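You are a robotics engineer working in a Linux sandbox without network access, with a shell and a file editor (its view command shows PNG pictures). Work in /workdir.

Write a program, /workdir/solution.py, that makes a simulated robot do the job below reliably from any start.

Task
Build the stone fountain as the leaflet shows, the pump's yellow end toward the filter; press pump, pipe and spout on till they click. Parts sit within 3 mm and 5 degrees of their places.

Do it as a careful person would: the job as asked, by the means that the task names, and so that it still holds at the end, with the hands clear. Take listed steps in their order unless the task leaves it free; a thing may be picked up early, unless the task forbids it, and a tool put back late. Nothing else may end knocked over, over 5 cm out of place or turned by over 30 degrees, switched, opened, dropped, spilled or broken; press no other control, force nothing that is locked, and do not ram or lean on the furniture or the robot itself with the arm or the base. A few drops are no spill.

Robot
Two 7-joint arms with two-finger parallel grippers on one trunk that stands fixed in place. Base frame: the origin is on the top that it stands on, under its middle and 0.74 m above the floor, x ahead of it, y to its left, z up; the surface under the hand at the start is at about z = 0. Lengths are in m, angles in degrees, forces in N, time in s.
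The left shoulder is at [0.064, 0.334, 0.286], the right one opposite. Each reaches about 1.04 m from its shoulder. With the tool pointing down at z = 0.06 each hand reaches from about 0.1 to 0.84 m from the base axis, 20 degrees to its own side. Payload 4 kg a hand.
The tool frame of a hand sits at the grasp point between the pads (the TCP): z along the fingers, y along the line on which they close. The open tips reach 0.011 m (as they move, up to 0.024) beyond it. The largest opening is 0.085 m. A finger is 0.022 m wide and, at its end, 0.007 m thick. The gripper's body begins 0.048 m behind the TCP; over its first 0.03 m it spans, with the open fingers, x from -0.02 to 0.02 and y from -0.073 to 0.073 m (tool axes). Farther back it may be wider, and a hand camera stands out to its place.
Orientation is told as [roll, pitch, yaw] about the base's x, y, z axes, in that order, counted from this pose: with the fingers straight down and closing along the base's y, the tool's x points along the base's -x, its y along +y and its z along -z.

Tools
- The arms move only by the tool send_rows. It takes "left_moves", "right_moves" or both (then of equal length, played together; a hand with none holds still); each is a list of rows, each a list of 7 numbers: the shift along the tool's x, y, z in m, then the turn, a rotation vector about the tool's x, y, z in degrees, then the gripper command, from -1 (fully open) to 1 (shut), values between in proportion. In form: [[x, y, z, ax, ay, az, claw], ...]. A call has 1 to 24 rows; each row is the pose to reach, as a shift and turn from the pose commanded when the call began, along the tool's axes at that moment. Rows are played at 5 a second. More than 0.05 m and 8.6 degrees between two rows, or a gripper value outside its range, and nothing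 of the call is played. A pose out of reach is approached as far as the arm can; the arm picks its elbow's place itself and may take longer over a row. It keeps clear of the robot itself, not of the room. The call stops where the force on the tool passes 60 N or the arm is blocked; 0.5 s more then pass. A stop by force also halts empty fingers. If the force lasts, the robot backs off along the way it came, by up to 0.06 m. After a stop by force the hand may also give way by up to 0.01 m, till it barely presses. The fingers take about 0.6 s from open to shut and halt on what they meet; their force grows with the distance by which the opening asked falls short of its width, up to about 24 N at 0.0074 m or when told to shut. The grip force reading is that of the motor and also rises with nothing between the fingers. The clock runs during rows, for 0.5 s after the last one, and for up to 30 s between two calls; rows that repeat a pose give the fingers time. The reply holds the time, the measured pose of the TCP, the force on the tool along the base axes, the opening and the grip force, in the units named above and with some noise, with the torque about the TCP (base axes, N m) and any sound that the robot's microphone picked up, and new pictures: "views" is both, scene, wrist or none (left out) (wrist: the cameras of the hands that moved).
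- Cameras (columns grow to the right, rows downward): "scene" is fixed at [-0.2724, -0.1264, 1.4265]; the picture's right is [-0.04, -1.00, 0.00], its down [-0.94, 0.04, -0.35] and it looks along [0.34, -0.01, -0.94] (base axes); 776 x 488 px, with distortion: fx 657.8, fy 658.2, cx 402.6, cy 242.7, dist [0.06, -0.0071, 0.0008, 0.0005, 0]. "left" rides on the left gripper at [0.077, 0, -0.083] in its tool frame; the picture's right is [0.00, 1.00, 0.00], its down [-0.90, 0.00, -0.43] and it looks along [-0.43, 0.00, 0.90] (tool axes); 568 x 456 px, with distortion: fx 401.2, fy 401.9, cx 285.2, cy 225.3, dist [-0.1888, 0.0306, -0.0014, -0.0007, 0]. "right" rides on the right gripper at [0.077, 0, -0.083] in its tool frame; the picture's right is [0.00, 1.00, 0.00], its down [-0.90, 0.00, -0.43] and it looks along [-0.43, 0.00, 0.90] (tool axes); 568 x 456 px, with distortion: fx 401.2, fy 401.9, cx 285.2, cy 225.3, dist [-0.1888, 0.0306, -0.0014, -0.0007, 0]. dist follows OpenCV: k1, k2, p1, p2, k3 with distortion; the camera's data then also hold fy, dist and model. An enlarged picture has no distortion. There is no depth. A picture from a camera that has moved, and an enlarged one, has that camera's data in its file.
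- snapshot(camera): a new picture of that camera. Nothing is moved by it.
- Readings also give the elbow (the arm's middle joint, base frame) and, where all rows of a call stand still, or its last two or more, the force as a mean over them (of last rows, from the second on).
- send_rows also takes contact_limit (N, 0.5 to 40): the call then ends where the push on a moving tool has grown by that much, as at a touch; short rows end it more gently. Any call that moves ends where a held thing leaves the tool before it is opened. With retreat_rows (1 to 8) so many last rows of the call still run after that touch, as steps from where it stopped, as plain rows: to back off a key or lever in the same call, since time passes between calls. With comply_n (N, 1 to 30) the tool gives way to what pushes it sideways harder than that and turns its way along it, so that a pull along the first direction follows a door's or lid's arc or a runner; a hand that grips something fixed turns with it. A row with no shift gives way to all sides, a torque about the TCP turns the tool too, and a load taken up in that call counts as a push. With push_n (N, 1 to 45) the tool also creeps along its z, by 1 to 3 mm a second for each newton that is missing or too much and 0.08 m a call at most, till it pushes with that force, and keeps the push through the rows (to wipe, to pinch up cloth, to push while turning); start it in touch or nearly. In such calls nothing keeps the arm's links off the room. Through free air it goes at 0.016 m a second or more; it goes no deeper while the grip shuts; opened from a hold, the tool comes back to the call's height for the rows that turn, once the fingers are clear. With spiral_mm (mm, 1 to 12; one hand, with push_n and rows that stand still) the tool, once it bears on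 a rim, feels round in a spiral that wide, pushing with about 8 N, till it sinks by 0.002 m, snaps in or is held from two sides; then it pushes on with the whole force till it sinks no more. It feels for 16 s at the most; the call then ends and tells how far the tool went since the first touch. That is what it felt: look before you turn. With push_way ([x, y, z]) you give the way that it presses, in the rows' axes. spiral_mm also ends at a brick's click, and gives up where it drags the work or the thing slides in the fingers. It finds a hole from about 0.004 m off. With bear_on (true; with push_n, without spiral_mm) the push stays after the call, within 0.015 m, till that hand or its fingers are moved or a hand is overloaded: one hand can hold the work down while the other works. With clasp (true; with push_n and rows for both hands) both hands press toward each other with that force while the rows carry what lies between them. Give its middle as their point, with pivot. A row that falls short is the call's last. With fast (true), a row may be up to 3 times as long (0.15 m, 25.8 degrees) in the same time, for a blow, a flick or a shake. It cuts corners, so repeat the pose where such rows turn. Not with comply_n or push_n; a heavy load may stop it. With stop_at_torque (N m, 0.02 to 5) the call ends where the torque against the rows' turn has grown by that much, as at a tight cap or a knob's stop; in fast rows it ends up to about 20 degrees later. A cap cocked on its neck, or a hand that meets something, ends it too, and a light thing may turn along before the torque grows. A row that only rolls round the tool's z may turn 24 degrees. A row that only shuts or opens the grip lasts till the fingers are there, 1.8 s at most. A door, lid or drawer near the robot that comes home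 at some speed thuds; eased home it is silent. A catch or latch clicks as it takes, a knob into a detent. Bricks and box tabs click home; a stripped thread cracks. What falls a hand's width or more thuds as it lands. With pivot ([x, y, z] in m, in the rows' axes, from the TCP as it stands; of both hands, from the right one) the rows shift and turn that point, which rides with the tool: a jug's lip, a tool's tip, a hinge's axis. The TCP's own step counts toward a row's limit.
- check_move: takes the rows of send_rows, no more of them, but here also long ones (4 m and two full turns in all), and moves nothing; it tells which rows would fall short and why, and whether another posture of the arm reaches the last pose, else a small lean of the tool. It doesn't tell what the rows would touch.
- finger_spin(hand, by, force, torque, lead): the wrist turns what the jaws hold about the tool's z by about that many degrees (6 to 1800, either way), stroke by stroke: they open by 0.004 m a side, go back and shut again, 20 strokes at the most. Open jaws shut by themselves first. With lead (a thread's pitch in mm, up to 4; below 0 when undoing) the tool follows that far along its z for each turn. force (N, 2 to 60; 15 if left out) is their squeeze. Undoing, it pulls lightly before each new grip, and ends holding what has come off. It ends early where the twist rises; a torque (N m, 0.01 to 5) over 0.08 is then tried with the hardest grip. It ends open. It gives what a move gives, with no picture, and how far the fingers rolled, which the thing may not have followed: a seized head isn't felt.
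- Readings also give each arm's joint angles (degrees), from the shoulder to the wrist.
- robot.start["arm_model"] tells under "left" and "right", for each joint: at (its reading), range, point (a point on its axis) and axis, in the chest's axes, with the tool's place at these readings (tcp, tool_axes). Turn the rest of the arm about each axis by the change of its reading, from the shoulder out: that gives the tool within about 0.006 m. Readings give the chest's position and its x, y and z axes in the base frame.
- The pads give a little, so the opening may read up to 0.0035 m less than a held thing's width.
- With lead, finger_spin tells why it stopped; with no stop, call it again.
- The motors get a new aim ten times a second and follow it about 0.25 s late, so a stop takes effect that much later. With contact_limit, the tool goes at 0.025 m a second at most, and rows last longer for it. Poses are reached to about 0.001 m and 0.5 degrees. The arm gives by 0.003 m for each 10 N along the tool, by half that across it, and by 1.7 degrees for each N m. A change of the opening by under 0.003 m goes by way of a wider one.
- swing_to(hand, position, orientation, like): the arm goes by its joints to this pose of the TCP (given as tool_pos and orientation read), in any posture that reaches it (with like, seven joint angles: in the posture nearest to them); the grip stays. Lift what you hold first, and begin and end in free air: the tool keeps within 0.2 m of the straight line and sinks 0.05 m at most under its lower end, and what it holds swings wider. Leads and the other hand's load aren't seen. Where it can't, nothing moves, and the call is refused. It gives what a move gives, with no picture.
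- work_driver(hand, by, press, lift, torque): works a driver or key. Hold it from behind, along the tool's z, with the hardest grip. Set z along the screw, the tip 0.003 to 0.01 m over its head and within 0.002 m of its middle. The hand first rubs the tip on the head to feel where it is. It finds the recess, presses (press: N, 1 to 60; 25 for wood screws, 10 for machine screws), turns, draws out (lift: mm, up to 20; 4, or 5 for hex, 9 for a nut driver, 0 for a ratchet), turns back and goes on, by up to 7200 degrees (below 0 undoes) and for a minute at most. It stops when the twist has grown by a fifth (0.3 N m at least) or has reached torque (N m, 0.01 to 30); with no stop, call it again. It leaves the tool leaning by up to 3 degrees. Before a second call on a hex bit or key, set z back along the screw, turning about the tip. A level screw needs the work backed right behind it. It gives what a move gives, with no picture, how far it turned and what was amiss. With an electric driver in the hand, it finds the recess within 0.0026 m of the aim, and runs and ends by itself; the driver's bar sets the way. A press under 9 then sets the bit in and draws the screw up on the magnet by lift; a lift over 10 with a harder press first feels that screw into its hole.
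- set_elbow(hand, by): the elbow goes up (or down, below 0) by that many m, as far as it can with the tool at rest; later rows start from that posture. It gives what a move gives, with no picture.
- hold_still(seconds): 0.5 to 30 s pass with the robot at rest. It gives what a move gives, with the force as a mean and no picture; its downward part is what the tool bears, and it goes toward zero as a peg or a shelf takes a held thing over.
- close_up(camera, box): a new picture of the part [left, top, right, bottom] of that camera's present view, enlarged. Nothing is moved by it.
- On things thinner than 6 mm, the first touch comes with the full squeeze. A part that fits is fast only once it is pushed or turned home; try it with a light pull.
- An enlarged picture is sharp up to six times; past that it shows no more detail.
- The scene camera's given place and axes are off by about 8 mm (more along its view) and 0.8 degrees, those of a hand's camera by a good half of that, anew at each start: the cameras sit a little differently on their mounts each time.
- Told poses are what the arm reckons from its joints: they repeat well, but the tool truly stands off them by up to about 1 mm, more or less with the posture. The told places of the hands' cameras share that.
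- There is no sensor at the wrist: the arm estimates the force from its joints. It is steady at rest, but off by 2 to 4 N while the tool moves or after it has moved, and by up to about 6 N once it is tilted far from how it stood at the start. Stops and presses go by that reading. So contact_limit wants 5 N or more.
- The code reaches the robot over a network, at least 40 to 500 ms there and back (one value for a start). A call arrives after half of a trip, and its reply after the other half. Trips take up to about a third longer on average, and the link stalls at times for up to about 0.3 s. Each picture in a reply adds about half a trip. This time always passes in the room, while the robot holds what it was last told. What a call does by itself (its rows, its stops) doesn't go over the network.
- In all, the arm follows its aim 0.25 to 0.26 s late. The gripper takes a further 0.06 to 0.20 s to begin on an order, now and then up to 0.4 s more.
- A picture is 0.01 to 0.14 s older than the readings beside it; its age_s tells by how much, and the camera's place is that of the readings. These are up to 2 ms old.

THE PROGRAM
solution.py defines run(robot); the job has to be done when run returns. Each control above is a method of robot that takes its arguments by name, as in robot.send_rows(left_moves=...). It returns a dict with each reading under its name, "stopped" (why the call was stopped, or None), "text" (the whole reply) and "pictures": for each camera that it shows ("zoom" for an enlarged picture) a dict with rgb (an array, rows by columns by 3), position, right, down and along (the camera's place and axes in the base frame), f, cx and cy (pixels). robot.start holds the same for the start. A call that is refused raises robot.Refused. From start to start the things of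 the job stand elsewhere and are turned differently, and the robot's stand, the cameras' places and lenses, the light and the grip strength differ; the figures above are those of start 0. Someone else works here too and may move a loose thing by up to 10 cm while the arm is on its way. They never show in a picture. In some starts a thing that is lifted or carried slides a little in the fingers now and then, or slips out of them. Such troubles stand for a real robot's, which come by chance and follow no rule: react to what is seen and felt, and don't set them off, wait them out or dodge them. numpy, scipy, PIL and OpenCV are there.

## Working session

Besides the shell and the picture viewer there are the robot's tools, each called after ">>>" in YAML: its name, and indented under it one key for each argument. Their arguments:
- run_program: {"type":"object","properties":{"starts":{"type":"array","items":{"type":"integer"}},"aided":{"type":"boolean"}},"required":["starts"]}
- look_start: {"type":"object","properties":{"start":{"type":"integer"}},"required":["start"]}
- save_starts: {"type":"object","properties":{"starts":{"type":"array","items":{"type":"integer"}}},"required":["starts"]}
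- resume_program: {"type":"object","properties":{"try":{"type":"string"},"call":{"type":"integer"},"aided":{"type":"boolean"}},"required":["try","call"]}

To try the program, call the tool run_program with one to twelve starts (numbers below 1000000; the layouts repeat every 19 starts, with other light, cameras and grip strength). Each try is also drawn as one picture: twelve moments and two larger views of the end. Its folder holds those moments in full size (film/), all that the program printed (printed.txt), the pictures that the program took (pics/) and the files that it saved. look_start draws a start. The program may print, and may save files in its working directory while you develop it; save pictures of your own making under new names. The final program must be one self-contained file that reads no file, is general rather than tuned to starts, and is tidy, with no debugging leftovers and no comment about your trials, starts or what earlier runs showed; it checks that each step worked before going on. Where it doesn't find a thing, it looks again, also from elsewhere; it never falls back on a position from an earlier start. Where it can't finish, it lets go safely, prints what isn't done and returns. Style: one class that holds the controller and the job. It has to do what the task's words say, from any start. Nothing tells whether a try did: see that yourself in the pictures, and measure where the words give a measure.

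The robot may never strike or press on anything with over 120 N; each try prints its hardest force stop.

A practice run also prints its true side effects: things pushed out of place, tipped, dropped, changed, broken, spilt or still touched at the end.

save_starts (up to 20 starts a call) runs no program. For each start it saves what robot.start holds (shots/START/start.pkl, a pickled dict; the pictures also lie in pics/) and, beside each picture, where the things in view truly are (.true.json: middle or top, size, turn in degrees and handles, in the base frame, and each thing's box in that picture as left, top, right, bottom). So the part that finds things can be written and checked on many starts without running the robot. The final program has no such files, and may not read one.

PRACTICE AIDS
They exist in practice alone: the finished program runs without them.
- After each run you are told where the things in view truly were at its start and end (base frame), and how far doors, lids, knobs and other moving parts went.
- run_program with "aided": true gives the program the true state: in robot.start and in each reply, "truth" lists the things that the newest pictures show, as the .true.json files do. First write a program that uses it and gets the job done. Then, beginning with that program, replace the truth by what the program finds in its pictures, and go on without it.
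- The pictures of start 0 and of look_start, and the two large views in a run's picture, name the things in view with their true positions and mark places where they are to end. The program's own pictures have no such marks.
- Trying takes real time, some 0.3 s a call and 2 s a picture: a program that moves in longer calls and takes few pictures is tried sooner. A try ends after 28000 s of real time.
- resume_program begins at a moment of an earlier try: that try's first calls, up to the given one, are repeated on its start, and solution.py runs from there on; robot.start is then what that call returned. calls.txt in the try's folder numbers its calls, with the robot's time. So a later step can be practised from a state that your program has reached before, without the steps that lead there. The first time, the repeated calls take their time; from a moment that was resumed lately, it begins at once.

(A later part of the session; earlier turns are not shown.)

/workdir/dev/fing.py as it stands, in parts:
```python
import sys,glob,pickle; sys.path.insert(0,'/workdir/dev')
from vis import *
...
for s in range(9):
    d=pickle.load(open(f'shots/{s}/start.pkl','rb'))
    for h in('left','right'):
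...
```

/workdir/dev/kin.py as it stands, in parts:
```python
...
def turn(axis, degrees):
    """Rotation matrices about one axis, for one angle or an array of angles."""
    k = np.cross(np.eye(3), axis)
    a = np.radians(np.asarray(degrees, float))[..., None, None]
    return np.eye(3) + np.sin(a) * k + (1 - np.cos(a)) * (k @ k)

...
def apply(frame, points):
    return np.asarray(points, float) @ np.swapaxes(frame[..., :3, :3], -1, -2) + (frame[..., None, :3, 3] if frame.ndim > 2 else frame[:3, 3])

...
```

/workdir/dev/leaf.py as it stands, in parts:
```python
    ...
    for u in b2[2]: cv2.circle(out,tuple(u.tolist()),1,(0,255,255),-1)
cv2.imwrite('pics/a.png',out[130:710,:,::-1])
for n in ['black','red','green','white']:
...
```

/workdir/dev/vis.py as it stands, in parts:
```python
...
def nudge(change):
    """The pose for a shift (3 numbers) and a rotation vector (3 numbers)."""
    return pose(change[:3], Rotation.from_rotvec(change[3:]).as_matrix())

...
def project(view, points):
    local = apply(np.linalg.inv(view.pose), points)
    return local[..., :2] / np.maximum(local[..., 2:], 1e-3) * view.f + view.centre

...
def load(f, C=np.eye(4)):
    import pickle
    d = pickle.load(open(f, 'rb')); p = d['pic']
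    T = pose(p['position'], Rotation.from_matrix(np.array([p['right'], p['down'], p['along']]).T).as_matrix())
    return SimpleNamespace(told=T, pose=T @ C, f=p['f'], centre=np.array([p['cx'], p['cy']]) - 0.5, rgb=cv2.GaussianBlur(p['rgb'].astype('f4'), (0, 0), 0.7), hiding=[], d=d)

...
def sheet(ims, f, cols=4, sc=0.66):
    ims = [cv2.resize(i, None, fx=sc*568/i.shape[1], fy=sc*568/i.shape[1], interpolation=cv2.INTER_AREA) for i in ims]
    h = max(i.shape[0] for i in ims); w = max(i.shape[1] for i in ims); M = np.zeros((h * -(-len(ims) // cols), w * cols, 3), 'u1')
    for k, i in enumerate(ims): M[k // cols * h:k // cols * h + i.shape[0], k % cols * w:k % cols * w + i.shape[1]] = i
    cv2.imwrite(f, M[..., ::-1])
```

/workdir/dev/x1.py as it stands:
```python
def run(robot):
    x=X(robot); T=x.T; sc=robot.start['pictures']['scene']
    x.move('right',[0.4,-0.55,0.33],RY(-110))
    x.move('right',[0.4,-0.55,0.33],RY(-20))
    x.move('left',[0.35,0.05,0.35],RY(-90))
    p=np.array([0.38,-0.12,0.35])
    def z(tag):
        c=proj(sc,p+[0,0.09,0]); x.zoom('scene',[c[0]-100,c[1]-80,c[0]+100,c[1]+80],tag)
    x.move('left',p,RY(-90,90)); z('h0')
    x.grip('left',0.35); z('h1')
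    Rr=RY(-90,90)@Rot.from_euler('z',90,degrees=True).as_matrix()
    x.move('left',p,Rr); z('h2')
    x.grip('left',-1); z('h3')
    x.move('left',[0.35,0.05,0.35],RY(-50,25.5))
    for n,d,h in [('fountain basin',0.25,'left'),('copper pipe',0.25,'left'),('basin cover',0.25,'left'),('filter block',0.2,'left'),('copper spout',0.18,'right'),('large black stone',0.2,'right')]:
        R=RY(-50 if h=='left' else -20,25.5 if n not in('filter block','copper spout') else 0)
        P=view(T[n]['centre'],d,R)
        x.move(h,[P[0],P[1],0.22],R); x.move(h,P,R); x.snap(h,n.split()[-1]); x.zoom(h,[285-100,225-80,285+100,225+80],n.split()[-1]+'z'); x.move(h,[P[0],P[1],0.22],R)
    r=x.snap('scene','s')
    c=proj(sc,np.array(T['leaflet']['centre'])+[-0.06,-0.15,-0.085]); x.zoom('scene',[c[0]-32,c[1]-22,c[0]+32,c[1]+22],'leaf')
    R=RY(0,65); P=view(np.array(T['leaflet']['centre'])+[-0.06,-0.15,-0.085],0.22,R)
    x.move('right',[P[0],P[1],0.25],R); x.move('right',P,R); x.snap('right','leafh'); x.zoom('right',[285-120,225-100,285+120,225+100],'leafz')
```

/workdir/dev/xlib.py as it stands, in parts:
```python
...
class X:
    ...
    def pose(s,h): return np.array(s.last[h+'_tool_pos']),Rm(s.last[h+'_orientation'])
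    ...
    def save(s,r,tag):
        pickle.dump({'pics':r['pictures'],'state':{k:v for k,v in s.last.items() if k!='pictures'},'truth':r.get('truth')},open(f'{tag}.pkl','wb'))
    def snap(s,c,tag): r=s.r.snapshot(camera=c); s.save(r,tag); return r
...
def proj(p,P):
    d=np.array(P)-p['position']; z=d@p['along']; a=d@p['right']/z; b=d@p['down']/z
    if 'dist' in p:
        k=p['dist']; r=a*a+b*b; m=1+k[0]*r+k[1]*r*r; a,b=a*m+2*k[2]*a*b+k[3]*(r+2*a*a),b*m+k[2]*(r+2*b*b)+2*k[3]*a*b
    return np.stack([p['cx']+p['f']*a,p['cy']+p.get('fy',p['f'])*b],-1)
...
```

```bash
cd /workdir
cat > dev/col.py <<'E'
import sys,glob,pickle,json; sys.path.insert(0,'/workdir/dev')
from vis import *
from xlib import proj
np.set_printoptions(precision=2,suppress=True,linewidth=160)
pts={'fountain basin':[(-.05,0,.014),(0,.05,.014),(0,.104,.064),(.104,0,.064)],'filter block':[(0,0,.032)],'basin cover':[(.04,0,0),(-.04,0,0)],'large black stone':[(.028,0,.023),(-.028,0,.023)],'red stone':[(.022,0,.02),(-.022,0,.02)],'green stone':[(.019,0,.02),(-.019,0,.02)],'small white stone':[(.016,0,.018),(-.016,0,.018)],'cordless pump':[(-.01,0,.03)],'copper spout':[(.008,0,.02),(0,.008,.02),(-.008,0,.02)],'peg stand':[(0,.02,.012),(-.017,-.01,.012),(.017,-.01,.012)]}
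S={n:[] for n in pts}; S['table']=[]; ims=[]
for f in sorted(glob.glob('shots/*/start.pkl')):
    p=pickle.load(open(f,'rb'))['pictures']['scene']; T=json.load(open(f.replace('start.pkl','pics/000_scene.true.json')))['things']
    L=np.log(cv2.GaussianBlur(p['rgb'].astype('f4'),(0,0),.7)+8); uv=np.dstack([L[...,0]-L[...,1],L[...,2]-L[...,1],L[...,1]])
    m=(uv[...,1]-uv[...,0]>0.2)&(uv[...,1]>0.04); t=np.median(uv[m],0); print(f.split('/')[1],t,end='; '); S['table']+=list((uv[cv2.erode(m.astype('u1'),np.ones((7,7)))>0]-t)[::200])
    for o in T:
        if o['name'] in pts:
            F=pose([*o['centre'][:2],0],turn(Z,o['yaw'])); b=np.array(o['box']); off=(b[:2]+b[2:])/2-proj(p,o['centre'])
            for u in proj(p,apply(F,pts[o['name']]))+off: S[o['name']].append(uv[int(u[1]),int(u[0])]-t)
    if int(f.split('/')[1])>18: ims.append(p['rgb'])
print()
for n in S: print(n,*np.percentile(S[n],[1 if n=='table' else 5,50,99 if n=='table' else 95],axis=0).T)
sheet(ims,'pics/a.png',5,0.53)
v=load('runs/006_start4/cover_left_0.pkl'); v.pose=v.told@nudge(np.array([-2.1,7.1,9.0,-.02,.42,.2])*np.repeat([1e-3,np.pi/180],3)); t=v.d['truth']['cover']; F=pose([*t['centre'][:2],0],turn(Z,t['yaw']))@pose([.0026,.0007,0])
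A=np.radians(np.arange(0,360,.5)); R=np.arange(.04,.09,.00025); G=np.stack(np.broadcast_arrays(R[:,None]*np.cos(A),R[:,None]*np.sin(A),.004),-1); im=cv2.remap(v.rgb[...,0],project(v,apply(F,G)).astype('f4'),None,1)
n,l,st,c=cv2.connectedComponentsWithStats((im<0.7*cv2.medianBlur(im.astype('u1'),61)).astype('u1')); print(sorted([(round(40+y*.25,0),round(x/2,1),int(s[3])/4) for (x,y),s in zip(c.tolist(),st) if 20<s[4]<1000]))
E
python dev/col.py
```

```text
0 [-0.15  0.07  4.83]; 1 [-0.26  0.14  4.74]; 19 [-0.2   0.11  4.93]; 2 [-0.14  0.08  4.61]; 20 [-0.16  0.11  4.76]; 21 [-0.16  0.08  4.87]; 22 [-0.19  0.13  4.77]; 23 [-0.15  0.08  4.64]; 24 [-0.14  0.09  4.92]; 25 [-0.18  0.11  4.75]; 26 [-0.15  0.09  4.8 ]; 27 [-0.18  0.1   4.51]; 3 [-0.21  0.14  4.71]; 38 [-0.13  0.09  4.78]; 39 [-0.17  0.09  4.92]; 4 [-0.17  0.09  4.77]; 40 [-0.16  0.12  4.78]; 41 [-0.14  0.09  4.7 ]; 42 [-0.18  0.05  4.09]; 43 [-0.18  0.11  4.91]; 44 [-0.14  0.08  4.82]; 45 [-0.2   0.14  4.98]; 46 [-0.17  0.1   4.72]; 5 [-0.16  0.1   4.57]; 6 [-0.19  0.15  4.78]; 7 [-0.16  0.13  4.8 ]; 8 [-0.15  0.07  4.78]; 
fountain basin [-0.36 -0.27 -0.08] [-0.16 -0.12 -0.07] [-0.58 -0.14  0.  ]
filter block [0.2  0.24 0.26] [-0.22 -0.2  -0.18] [0.48 0.58 0.68]
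basin cover [0.2  0.24 0.27] [-0.22 -0.17 -0.12] [-1.23 -0.93 -0.16]
large black stone [0.21 0.25 0.28] [-0.21 -0.17 -0.13] [-1.27 -0.93 -0.12]
red stone [0.73 0.81 0.93] [-0.54 -0.46 -0.38] [-1.12 -0.46 -0.24]
green stone [0.01 0.06 0.15] [-0.7  -0.61 -0.2 ] [-0.54 -0.03  0.39]
small white stone [0.24 0.26 0.28] [-0.26 -0.23 -0.21] [0.01 0.36 0.62]
cordless pump [0.22 0.25 0.29] [-0.23 -0.17 -0.14] [-1.22 -0.94 -0.67]
copper spout [0.6  0.93 1.15] [-1.03 -0.75 -0.43] [-1.52 -0.91  0.01]
peg stand [0.46 0.5  0.57] [-0.74 -0.62 -0.55] [-0.38 -0.02  0.17]
table [-0.08 -0.    0.03] [-0.03  0.    0.03] [-0.68  0.01  0.33]
[(57.0, 178.9, 4.0), (57.0, 209.5, 4.25), (57.0, 239.8, 4.0), (58.0, 118.3, 4.0), (58.0, 148.5, 3.75), (58.0, 270.2, 4.0), (58.0, 300.2, 4.0), (58.0, 330.1, 4.0), (59.0, 0.6, 4.0), (59.0, 29.4, 4.25), (59.0, 59.0, 4.25), (59.0, 88.7, 3.75), (59.0, 358.9, 4.0), (77.0, 219.5, 4.0), (78.0, 98.8, 4.0), (78.0, 118.8, 4.0), (78.0, 138.7, 3.5), (78.0, 158.6, 3.75), (78.0, 179.1, 4.0), (78.0, 199.3, 1.75), (78.0, 239.9, 3.75), (78.0, 259.9, 4.0), (78.0, 280.0, 4.0), (78.0, 299.9, 4.25), (78.0, 319.9, 4.25), (78.0, 339.8, 4.25), (79.0, 0.4, 4.0), (79.0, 19.4, 4.25), (79.0, 39.3, 3.75), (79.0, 59.1, 4.25), (79.0, 79.0, 4.0), (79.0, 359.1, 4.0)]
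```

```bash
cd /workdir && ls . dev runs shots && cat dev/kin.py
```

```text
.:
dev
mont.py
pics
pm.py
runs
shots
solution.py
start0

dev:
P.pkl
__pycache__
base.py
cal.py
col.py
fing.py
kin.py
leaf.py
leaf2.py
sf2.py
shapefit.py
vis.py
x1.py
xlib.py

runs:
002_start0
003_start3
004_start1
005_start1
006_start4
007_start4
008_start4
009_start4

shots:
0
1
19
2
20
21
22
23
24
25
26
27
3
38
39
4
40
41
42
43
44
45
46
5
6
7
8
import numpy as np
from scipy.spatial.transform import Rotation
X, Y, Z = np.eye(3)
TOOL_DOWN = np.diag([-1.0, 1.0, -1.0])

def turn(axis, degrees):
    """Rotation matrices about one axis, for one angle or an array of angles."""
    k = np.cross(np.eye(3), axis)
    a = np.radians(np.asarray(degrees, float))[..., None, None]
    return np.eye(3) + np.sin(a) * k + (1 - np.cos(a)) * (k @ k)

def pose(place=(0, 0, 0), axes=None):
    """A rigid pose as a 4 x 4 matrix."""
    result = np.eye(4)
    result[:3, 3] = place
    if axes is not None:
        result[:3, :3] = axes
    return result

def apply(frame, points):
    return np.asarray(points, float) @ np.swapaxes(frame[..., :3, :3], -1, -2) + (frame[..., None, :3, 3] if frame.ndim > 2 else frame[:3, 3])

def unit(v):
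    return v / np.maximum(np.linalg.norm(v, axis=-1, keepdims=True), 1e-12)

def link_frames(arm, joints):
    """How each of the seven links has moved from the upright posture: (n, 7, 4, 4)."""
    joints = np.atleast_2d(joints)
    frames, frame = [], np.eye(4)
    for k in range(7):
        step = np.tile(np.eye(4), (len(joints), 1, 1))
        step[:, :3, :3] = turn(arm.axes[k], joints[:, k])
        step[:, :3, 3] = arm.points[k] - step[:, :3, :3] @ arm.points[k]
        frame = frame @ step
        frames.append(frame)
    return np.stack(frames, 1)

def upright_arm(model, chest):
    from types import SimpleNamespace
    arm = SimpleNamespace(axes=unit(np.array(model['axis'])), points=np.array(model['point']) + chest, limits=np.array(model['range']))
    frames = link_frames(arm, -np.array(model['at']))[0]
    arm.tool = frames[6] @ pose(np.array(model['tcp']) + chest, Rotation.from_matrix(np.array(model['tool_axes']).T).as_matrix())
    arm.axes = np.einsum('kij,kj->ki', frames[:, :3, :3], arm.axes)
    arm.points = np.array([apply(f, p) for f, p in zip(frames, arm.points)])
    return arm

def follow(arm, joints, targets, rounds=4):
    """Least joint motion onto the target poses; returns the joints and whether each got there."""
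    joints = np.array(joints, float)
    for _ in range(rounds + 1):
        frames = link_frames(arm, joints)
        tool = frames[:, 6] @ arm.tool
        twist = Rotation.from_matrix(targets[..., :3, :3] @ np.swapaxes(tool[:, :3, :3], 1, 2)).as_rotvec()
        miss = np.hstack([targets[..., :3, 3] - tool[:, :3, 3], 0.3 * twist])
        axes = np.einsum('nkij,kj->nki', frames[..., :3, :3], arm.axes)
        points = np.einsum('nkij,kj->nki', frames[..., :3, :3], arm.points) + frames[..., :3, 3]
        jac = np.concatenate([np.cross(axes, tool[:, None, :3, 3] - points), 0.3 * axes], 2)
        step = jac @ np.linalg.solve(np.swapaxes(jac, 1, 2) @ jac + 1e-4 * np.eye(6), miss[..., None])
        joints += np.clip(np.degrees(step[..., 0]), -12, 12)
    return joints, np.linalg.norm(miss, axis=1) < 0.001

def postures(arm, targets, swivels=(-50, -25, 0, 25, 50), margin=4):
    """Postures inside the joint ranges for many tool poses: (index of the pose, joints)."""
    index = np.repeat(np.arange(len(targets)), len(swivels))
    swivel = np.radians(np.tile(swivels, len(targets)))[:, None]
    upper, fore = arm.points[3, 2] - arm.points[1, 2], arm.points[5, 2] - arm.points[3, 2]
    shoulder = np.append(arm.points[0, :2], arm.points[1, 2])
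    reach = apply(targets[index], [[0, 0, arm.points[5, 2] - arm.tool[2, 3]]])[:, 0] - shoulder
    far = np.linalg.norm(reach, axis=1, keepdims=True)
    along = (upper ** 2 - fore ** 2 + far ** 2) / (2 * far)
    side = unit(np.cross(Z, reach))
    elbow = unit(reach) * along + np.sqrt(np.maximum(upper ** 2 - along ** 2, 0)) * (
        np.cross(unit(reach), side) * np.cos(swivel) + side * np.sin(swivel))
    keep = np.abs(along[:, 0]) < upper - 0.002
    index, reach, elbow = index[keep], reach[keep], elbow[keep]
    axes, angles = np.eye(3), []
    for direction in (elbow, reach - elbow, targets[index, :3, 2]):
        local = np.einsum('...ji,...j->...i', axes, unit(direction))
        angles += [np.degrees(np.arctan2(local[:, 1], local[:, 0])), np.degrees(np.arccos(np.clip(local[:, 2], -1, 1)))]
        axes = axes @ turn(Z, angles[-2]) @ turn(Y, angles[-1])
    rest = np.swapaxes(axes, 1, 2) @ targets[index, :3, :3] @ arm.tool[:3, :3].T
    joints = np.stack(angles + [np.degrees(np.arctan2(rest[:, 1, 0], rest[:, 0, 0]))], 1)
    joints = np.vstack([joints, joints * [1, 1, 1, 1, 1, -1, 1] + [0, 0, 0, 0, 180, 0, 180]])
    joints = np.vstack([joints, joints * [1, -1, 1, 1, 1, 1, 1] + [180, 0, 180, 0, 0, 0, 0]])
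    joints, index = ((joints + 180) % 360 - 180) * np.sign(arm.axes.sum(1)), np.tile(index, 4)
    keep = joint_room(arm, joints) > margin - 3
    if not keep.any():
        return index[keep], joints[keep]
    joints, there = follow(arm, joints[keep], targets[index[keep]], 3)
    good = there & (joint_room(arm, joints) > margin)
    return index[keep][good], joints[good]

def joint_room(arm, joints):
    return np.minimum(joints - arm.limits[:, 0], arm.limits[:, 1] - joints).min(-1)

def hand_axes(heading, lean=0.0):
    """Tool axes with the camera's side toward the heading and the fingers leaning that way."""
    return turn(Z, heading + 180) @ TOOL_DOWN @ turn(Y, lean)
```

```bash
cd /workdir && cat dev/vis.py
```

```text
from kin import *
import cv2
from types import SimpleNamespace
from scipy.spatial import ConvexHull
from scipy import ndimage

def nudge(change):
    """The pose for a shift (3 numbers) and a rotation vector (3 numbers)."""
    return pose(change[:3], Rotation.from_rotvec(change[3:]).as_matrix())

def solid(points, edges=True):
    """A convex piece, from points in mm: it shows its outline and hides what is behind it."""
    hull = ConvexHull(np.asarray(points, float) / 1000)
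    return SimpleNamespace(points=hull.points[hull.vertices], planes=np.unique(hull.equations.round(6), axis=0), edges=edges)

def rings(profile, sides=48):
    """Points of a turned shape, from (radius, height) pairs."""
    return np.vstack([turn(Z, np.arange(sides) * 360 / sides) @ [r, 0, z] for r, z in profile])

def circle(radius, height):
    """A round edge, such as the mouth of a hole."""
    return SimpleNamespace(points=rings([(radius, height)]) / 1000, planes=None, edges=True)

def block(low, high, bevel=0.0):
    """Points of a box with rounded edges."""
    ways = np.array([(x, y, z) for x in range(3) for y in range(3) for z in range(3) if max(x, y, z) == 2])
    signs = np.array([(x, y, z) for x in (-1, 1) for y in (-1, 1) for z in (-1, 1)])
    corner = np.subtract(high, low) / 2 - bevel + bevel * unit(ways)
    return (np.add(low, high) / 2 + signs[:, None] * corner).reshape(-1, 3)

def project(view, points):
    local = apply(np.linalg.inv(view.pose), points)
    return local[..., :2] / np.maximum(local[..., 2:], 1e-3) * view.f + view.centre

def crosses(planes, eye, points, beyond):
    """Whether the sight lines from the eye to the points (or on past them) cut a convex piece."""
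    start = planes[:, :3] @ eye + planes[:, 3]
    slope = (points - eye) @ planes[:, :3].T
    at = -start / np.where(slope == 0, 1e-12, slope)
    enter = np.where(slope < 0, at, 0).max(1)
    leave = np.where(slope >= 0, at, np.inf).min(1)
    return (enter < leave) & (beyond | (enter < 0.995))

def outline(shape, frame, view, count=160):
    """Points on the edges that the view shows of a shape, and their outward normals in the picture."""
    loops = []
    for piece in shape:
        if piece.edges:
            pixels = project(view, apply(frame, piece.points))
            order = cv2.convexHull(pixels.astype(np.float32), returnPoints=False)[:, 0]
            order = np.append(order, order[0])
            sides = np.diff(pixels[order], axis=0)
            loops.append((piece, order, sides, np.append(0, np.linalg.norm(sides, axis=1).cumsum())))
    spacing = np.clip(sum(loop[3][-1] for loop in loops) / count, 2, 8)
    camera = np.linalg.inv(frame) @ view.pose
    found = []
    for piece, order, sides, run in loops:
        at = np.arange(spacing / 2, min(run[-1], 20000), spacing)
        points = np.stack([np.interp(at, run, piece.points[order, k]) for k in range(3)], 1)
        normals = unit(sides[np.searchsorted(run, at) - 1, ::-1] * [1, -1])
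        outside = points + 0.0007 * normals @ camera[:3, :2].T
        pixels = project(view, apply(frame, points))
        seen = ((pixels > 3) & (pixels < np.array(view.rgb.shape[1::-1]) - 4)).all(1)
        for other in shape:
            if other is not piece and other.planes is not None and piece.planes is not None:
                seen &= ~crosses(other.planes, camera[:3, 3], outside, other.edges)
        for other, place in view.hiding:
            back = np.linalg.inv(place)
            seen &= ~crosses(other.planes, apply(back, view.pose[:3, 3]), apply(back @ frame, outside), False)
        found.append(np.hstack([points, normals])[seen])
    found = np.vstack(found)
    return found[:, :3], found[:, 3:]

def edge_strength(view, pixels, normals, span):
    """Relative contrast across the outline at each offset from -span to span pixels."""
    offsets = np.arange(-span - 1, span + 2)[None, :, None]
    colours = 0
    for side in (-2, 0, 2):
        at = (pixels + side * normals[:, ::-1] * [1, -1])[:, None] + offsets * normals[:, None]
        colours += cv2.remap(view.rgb, at.astype(np.float32), None, cv2.INTER_LINEAR, borderMode=cv2.BORDER_REPLICATE) / 3
    change = colours[:, 2:] - colours[:, :-2]
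    level = ndimage.uniform_filter1d(colours[:, 1:-1], 11, axis=1) + 10
    change = change / level
    grey = change.mean(2, keepdims=True)
    return np.sqrt(grey[..., 0] ** 2 + 4 * ((change - grey) ** 2).sum(2))

def peaks(strength, expected, width):
    """For each profile, the offset of the best edge near the expected one, and how clear it is."""
    span = strength.shape[1] // 2
    before, here, after = strength[:, :-2], strength[:, 1:-1], strength[:, 2:]
    offset = np.arange(1 - span, span) + np.clip(0.5 * (after - before) / np.maximum(2 * here - before - after, 1e-6), -0.5, 0.5)
    clear = np.where((here >= before) & (here > after), here ** 2 / (here ** 2 + 0.15 ** 2), 0)
    best = (np.arange(len(here)), (clear * np.exp(-0.5 * ((offset - expected[:, None]) / width) ** 2)).argmax(1))
    return offset[best], clear[best]

def sensitivities(view, points, normals, about):
    """How many pixels each outline point moves outward for each of the six small motions of a frame."""
    local = apply(np.linalg.inv(view.pose), points)
    pull = np.column_stack([normals, -(normals * local[:, :2]).sum(1) / local[:, 2]]) * view.f / local[:, 2:]
    pull = pull @ view.pose[:3, :3].T
    return np.hstack([pull @ about[:3, :3], np.cross(points - about[:3, 3], pull) @ about[:3, :3]])

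def search(rows, strength, change, width):
    """The motion that lays most of the outline on edges, by ever finer random trials."""
    random = np.random.default_rng(0)
    span, normal = strength.shape[1] // 2, rows.T @ rows / len(rows)
    clear = strength ** 2 / (strength ** 2 + 0.15 ** 2) * (strength == ndimage.maximum_filter1d(strength, 3, axis=1))
    best = change[None]
    while True:
        cover = np.linalg.cholesky(np.linalg.inv(3 * normal / width ** 2 + np.eye(6)))
        trials = np.vstack([best, best[random.integers(len(best), size=1200)] + 1.3 * random.normal(size=(1200, 6)) @ cover.T])
        blur = max(width / 3, 1.2)
        near = np.max([ndimage.maximum_filter1d(clear, 2 * round(k * blur) + 1, axis=1) * np.exp(-k * k / 2) for k in (0, 0.5, 1, 1.5, 2)], 0)
        at = np.rint((trials - change) @ rows.T).astype(int) + span
        score = np.pad(near, ((0, 0), (1, 1)))[np.arange(len(rows)), np.clip(at + 1, 0, 2 * span + 2)].mean(1)
        best = trials[np.argsort(0.004 * (trials ** 2).sum(1) - score)[:25]]
        width /= 2
        if width < 1.5:
            return best[0]

def fit(shape, guess, views, about, spread):
    """Lays a shape on the edges in the views; returns its pose and the share of its outline that was found.

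    spread is how far the guess may be off, in mm and degrees, along and about the axes of the frame `about`.
    """
    scale = np.multiply(spread, np.repeat([0.001, np.pi / 180], 3))
    change, local = np.zeros(6), np.linalg.inv(about) @ guess
    for part in (1, 0.35, 0, 0, 0):
        centre = about @ nudge(change * scale)
        frame, rows, pixels, normals = centre @ local, [], [], []
        for view in views:
            points, outward = outline(shape, frame, view)
            rows.append(sensitivities(view, apply(frame, points), outward, pose(centre[:3, 3], about[:3, :3])) * scale)
            pixels.append(project(view, apply(frame, points)))
            normals.append(outward)
        rows = np.vstack(rows)
        if len(rows) < 15:
            return guess, 0.0
        width = part * np.sqrt((rows ** 2).sum(1).mean())
        strength = np.vstack([edge_strength(*each, int(np.clip(3.5 * width, 8, 120))) for each in zip(views, pixels, normals)])
        if part:
            change = search(rows, strength, change, 1.5 * width)
            continue
        step = np.zeros(6)
        for _ in range(4):
            offset, clear = peaks(strength, rows @ step, 1.5)
            weight = clear * np.exp(-0.5 * ((offset - rows @ step) / 1.5) ** 2)
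            pull = rows.T * weight * 80 * len(views) / len(rows)
            step = np.linalg.solve(pull @ rows + np.eye(6), pull @ offset - change)
        change = change + step
    return about @ nudge(change * scale) @ local, weight.mean()

def load(f, C=np.eye(4)):
    import pickle
    d = pickle.load(open(f, 'rb')); p = d['pic']
    T = pose(p['position'], Rotation.from_matrix(np.array([p['right'], p['down'], p['along']]).T).as_matrix())
    return SimpleNamespace(told=T, pose=T @ C, f=p['f'], centre=np.array([p['cx'], p['cy']]) - 0.5, rgb=cv2.GaussianBlur(p['rgb'].astype('f4'), (0, 0), 0.7), hiding=[], d=d)

def draw(view, shape, frame):
    im = (255 * (view.rgb / 255).clip(0,1) ** 0.7).astype('u1').copy(); p, n = outline(shape, frame, view)
    for u in project(view, apply(frame, p)): cv2.circle(im, tuple(np.round(u * 16).astype(int).tolist()), 16, (255, 0, 255), -1, cv2.LINE_AA, 4)
    return im

def sheet(ims, f, cols=4, sc=0.66):
    ims = [cv2.resize(i, None, fx=sc*568/i.shape[1], fy=sc*568/i.shape[1], interpolation=cv2.INTER_AREA) for i in ims]
    h = max(i.shape[0] for i in ims); w = max(i.shape[1] for i in ims); M = np.zeros((h * -(-len(ims) // cols), w * cols, 3), 'u1')
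    for k, i in enumerate(ims): M[k // cols * h:k // cols * h + i.shape[0], k % cols * w:k % cols * w + i.shape[1]] = i
    cv2.imwrite(f, M[..., ::-1])
```

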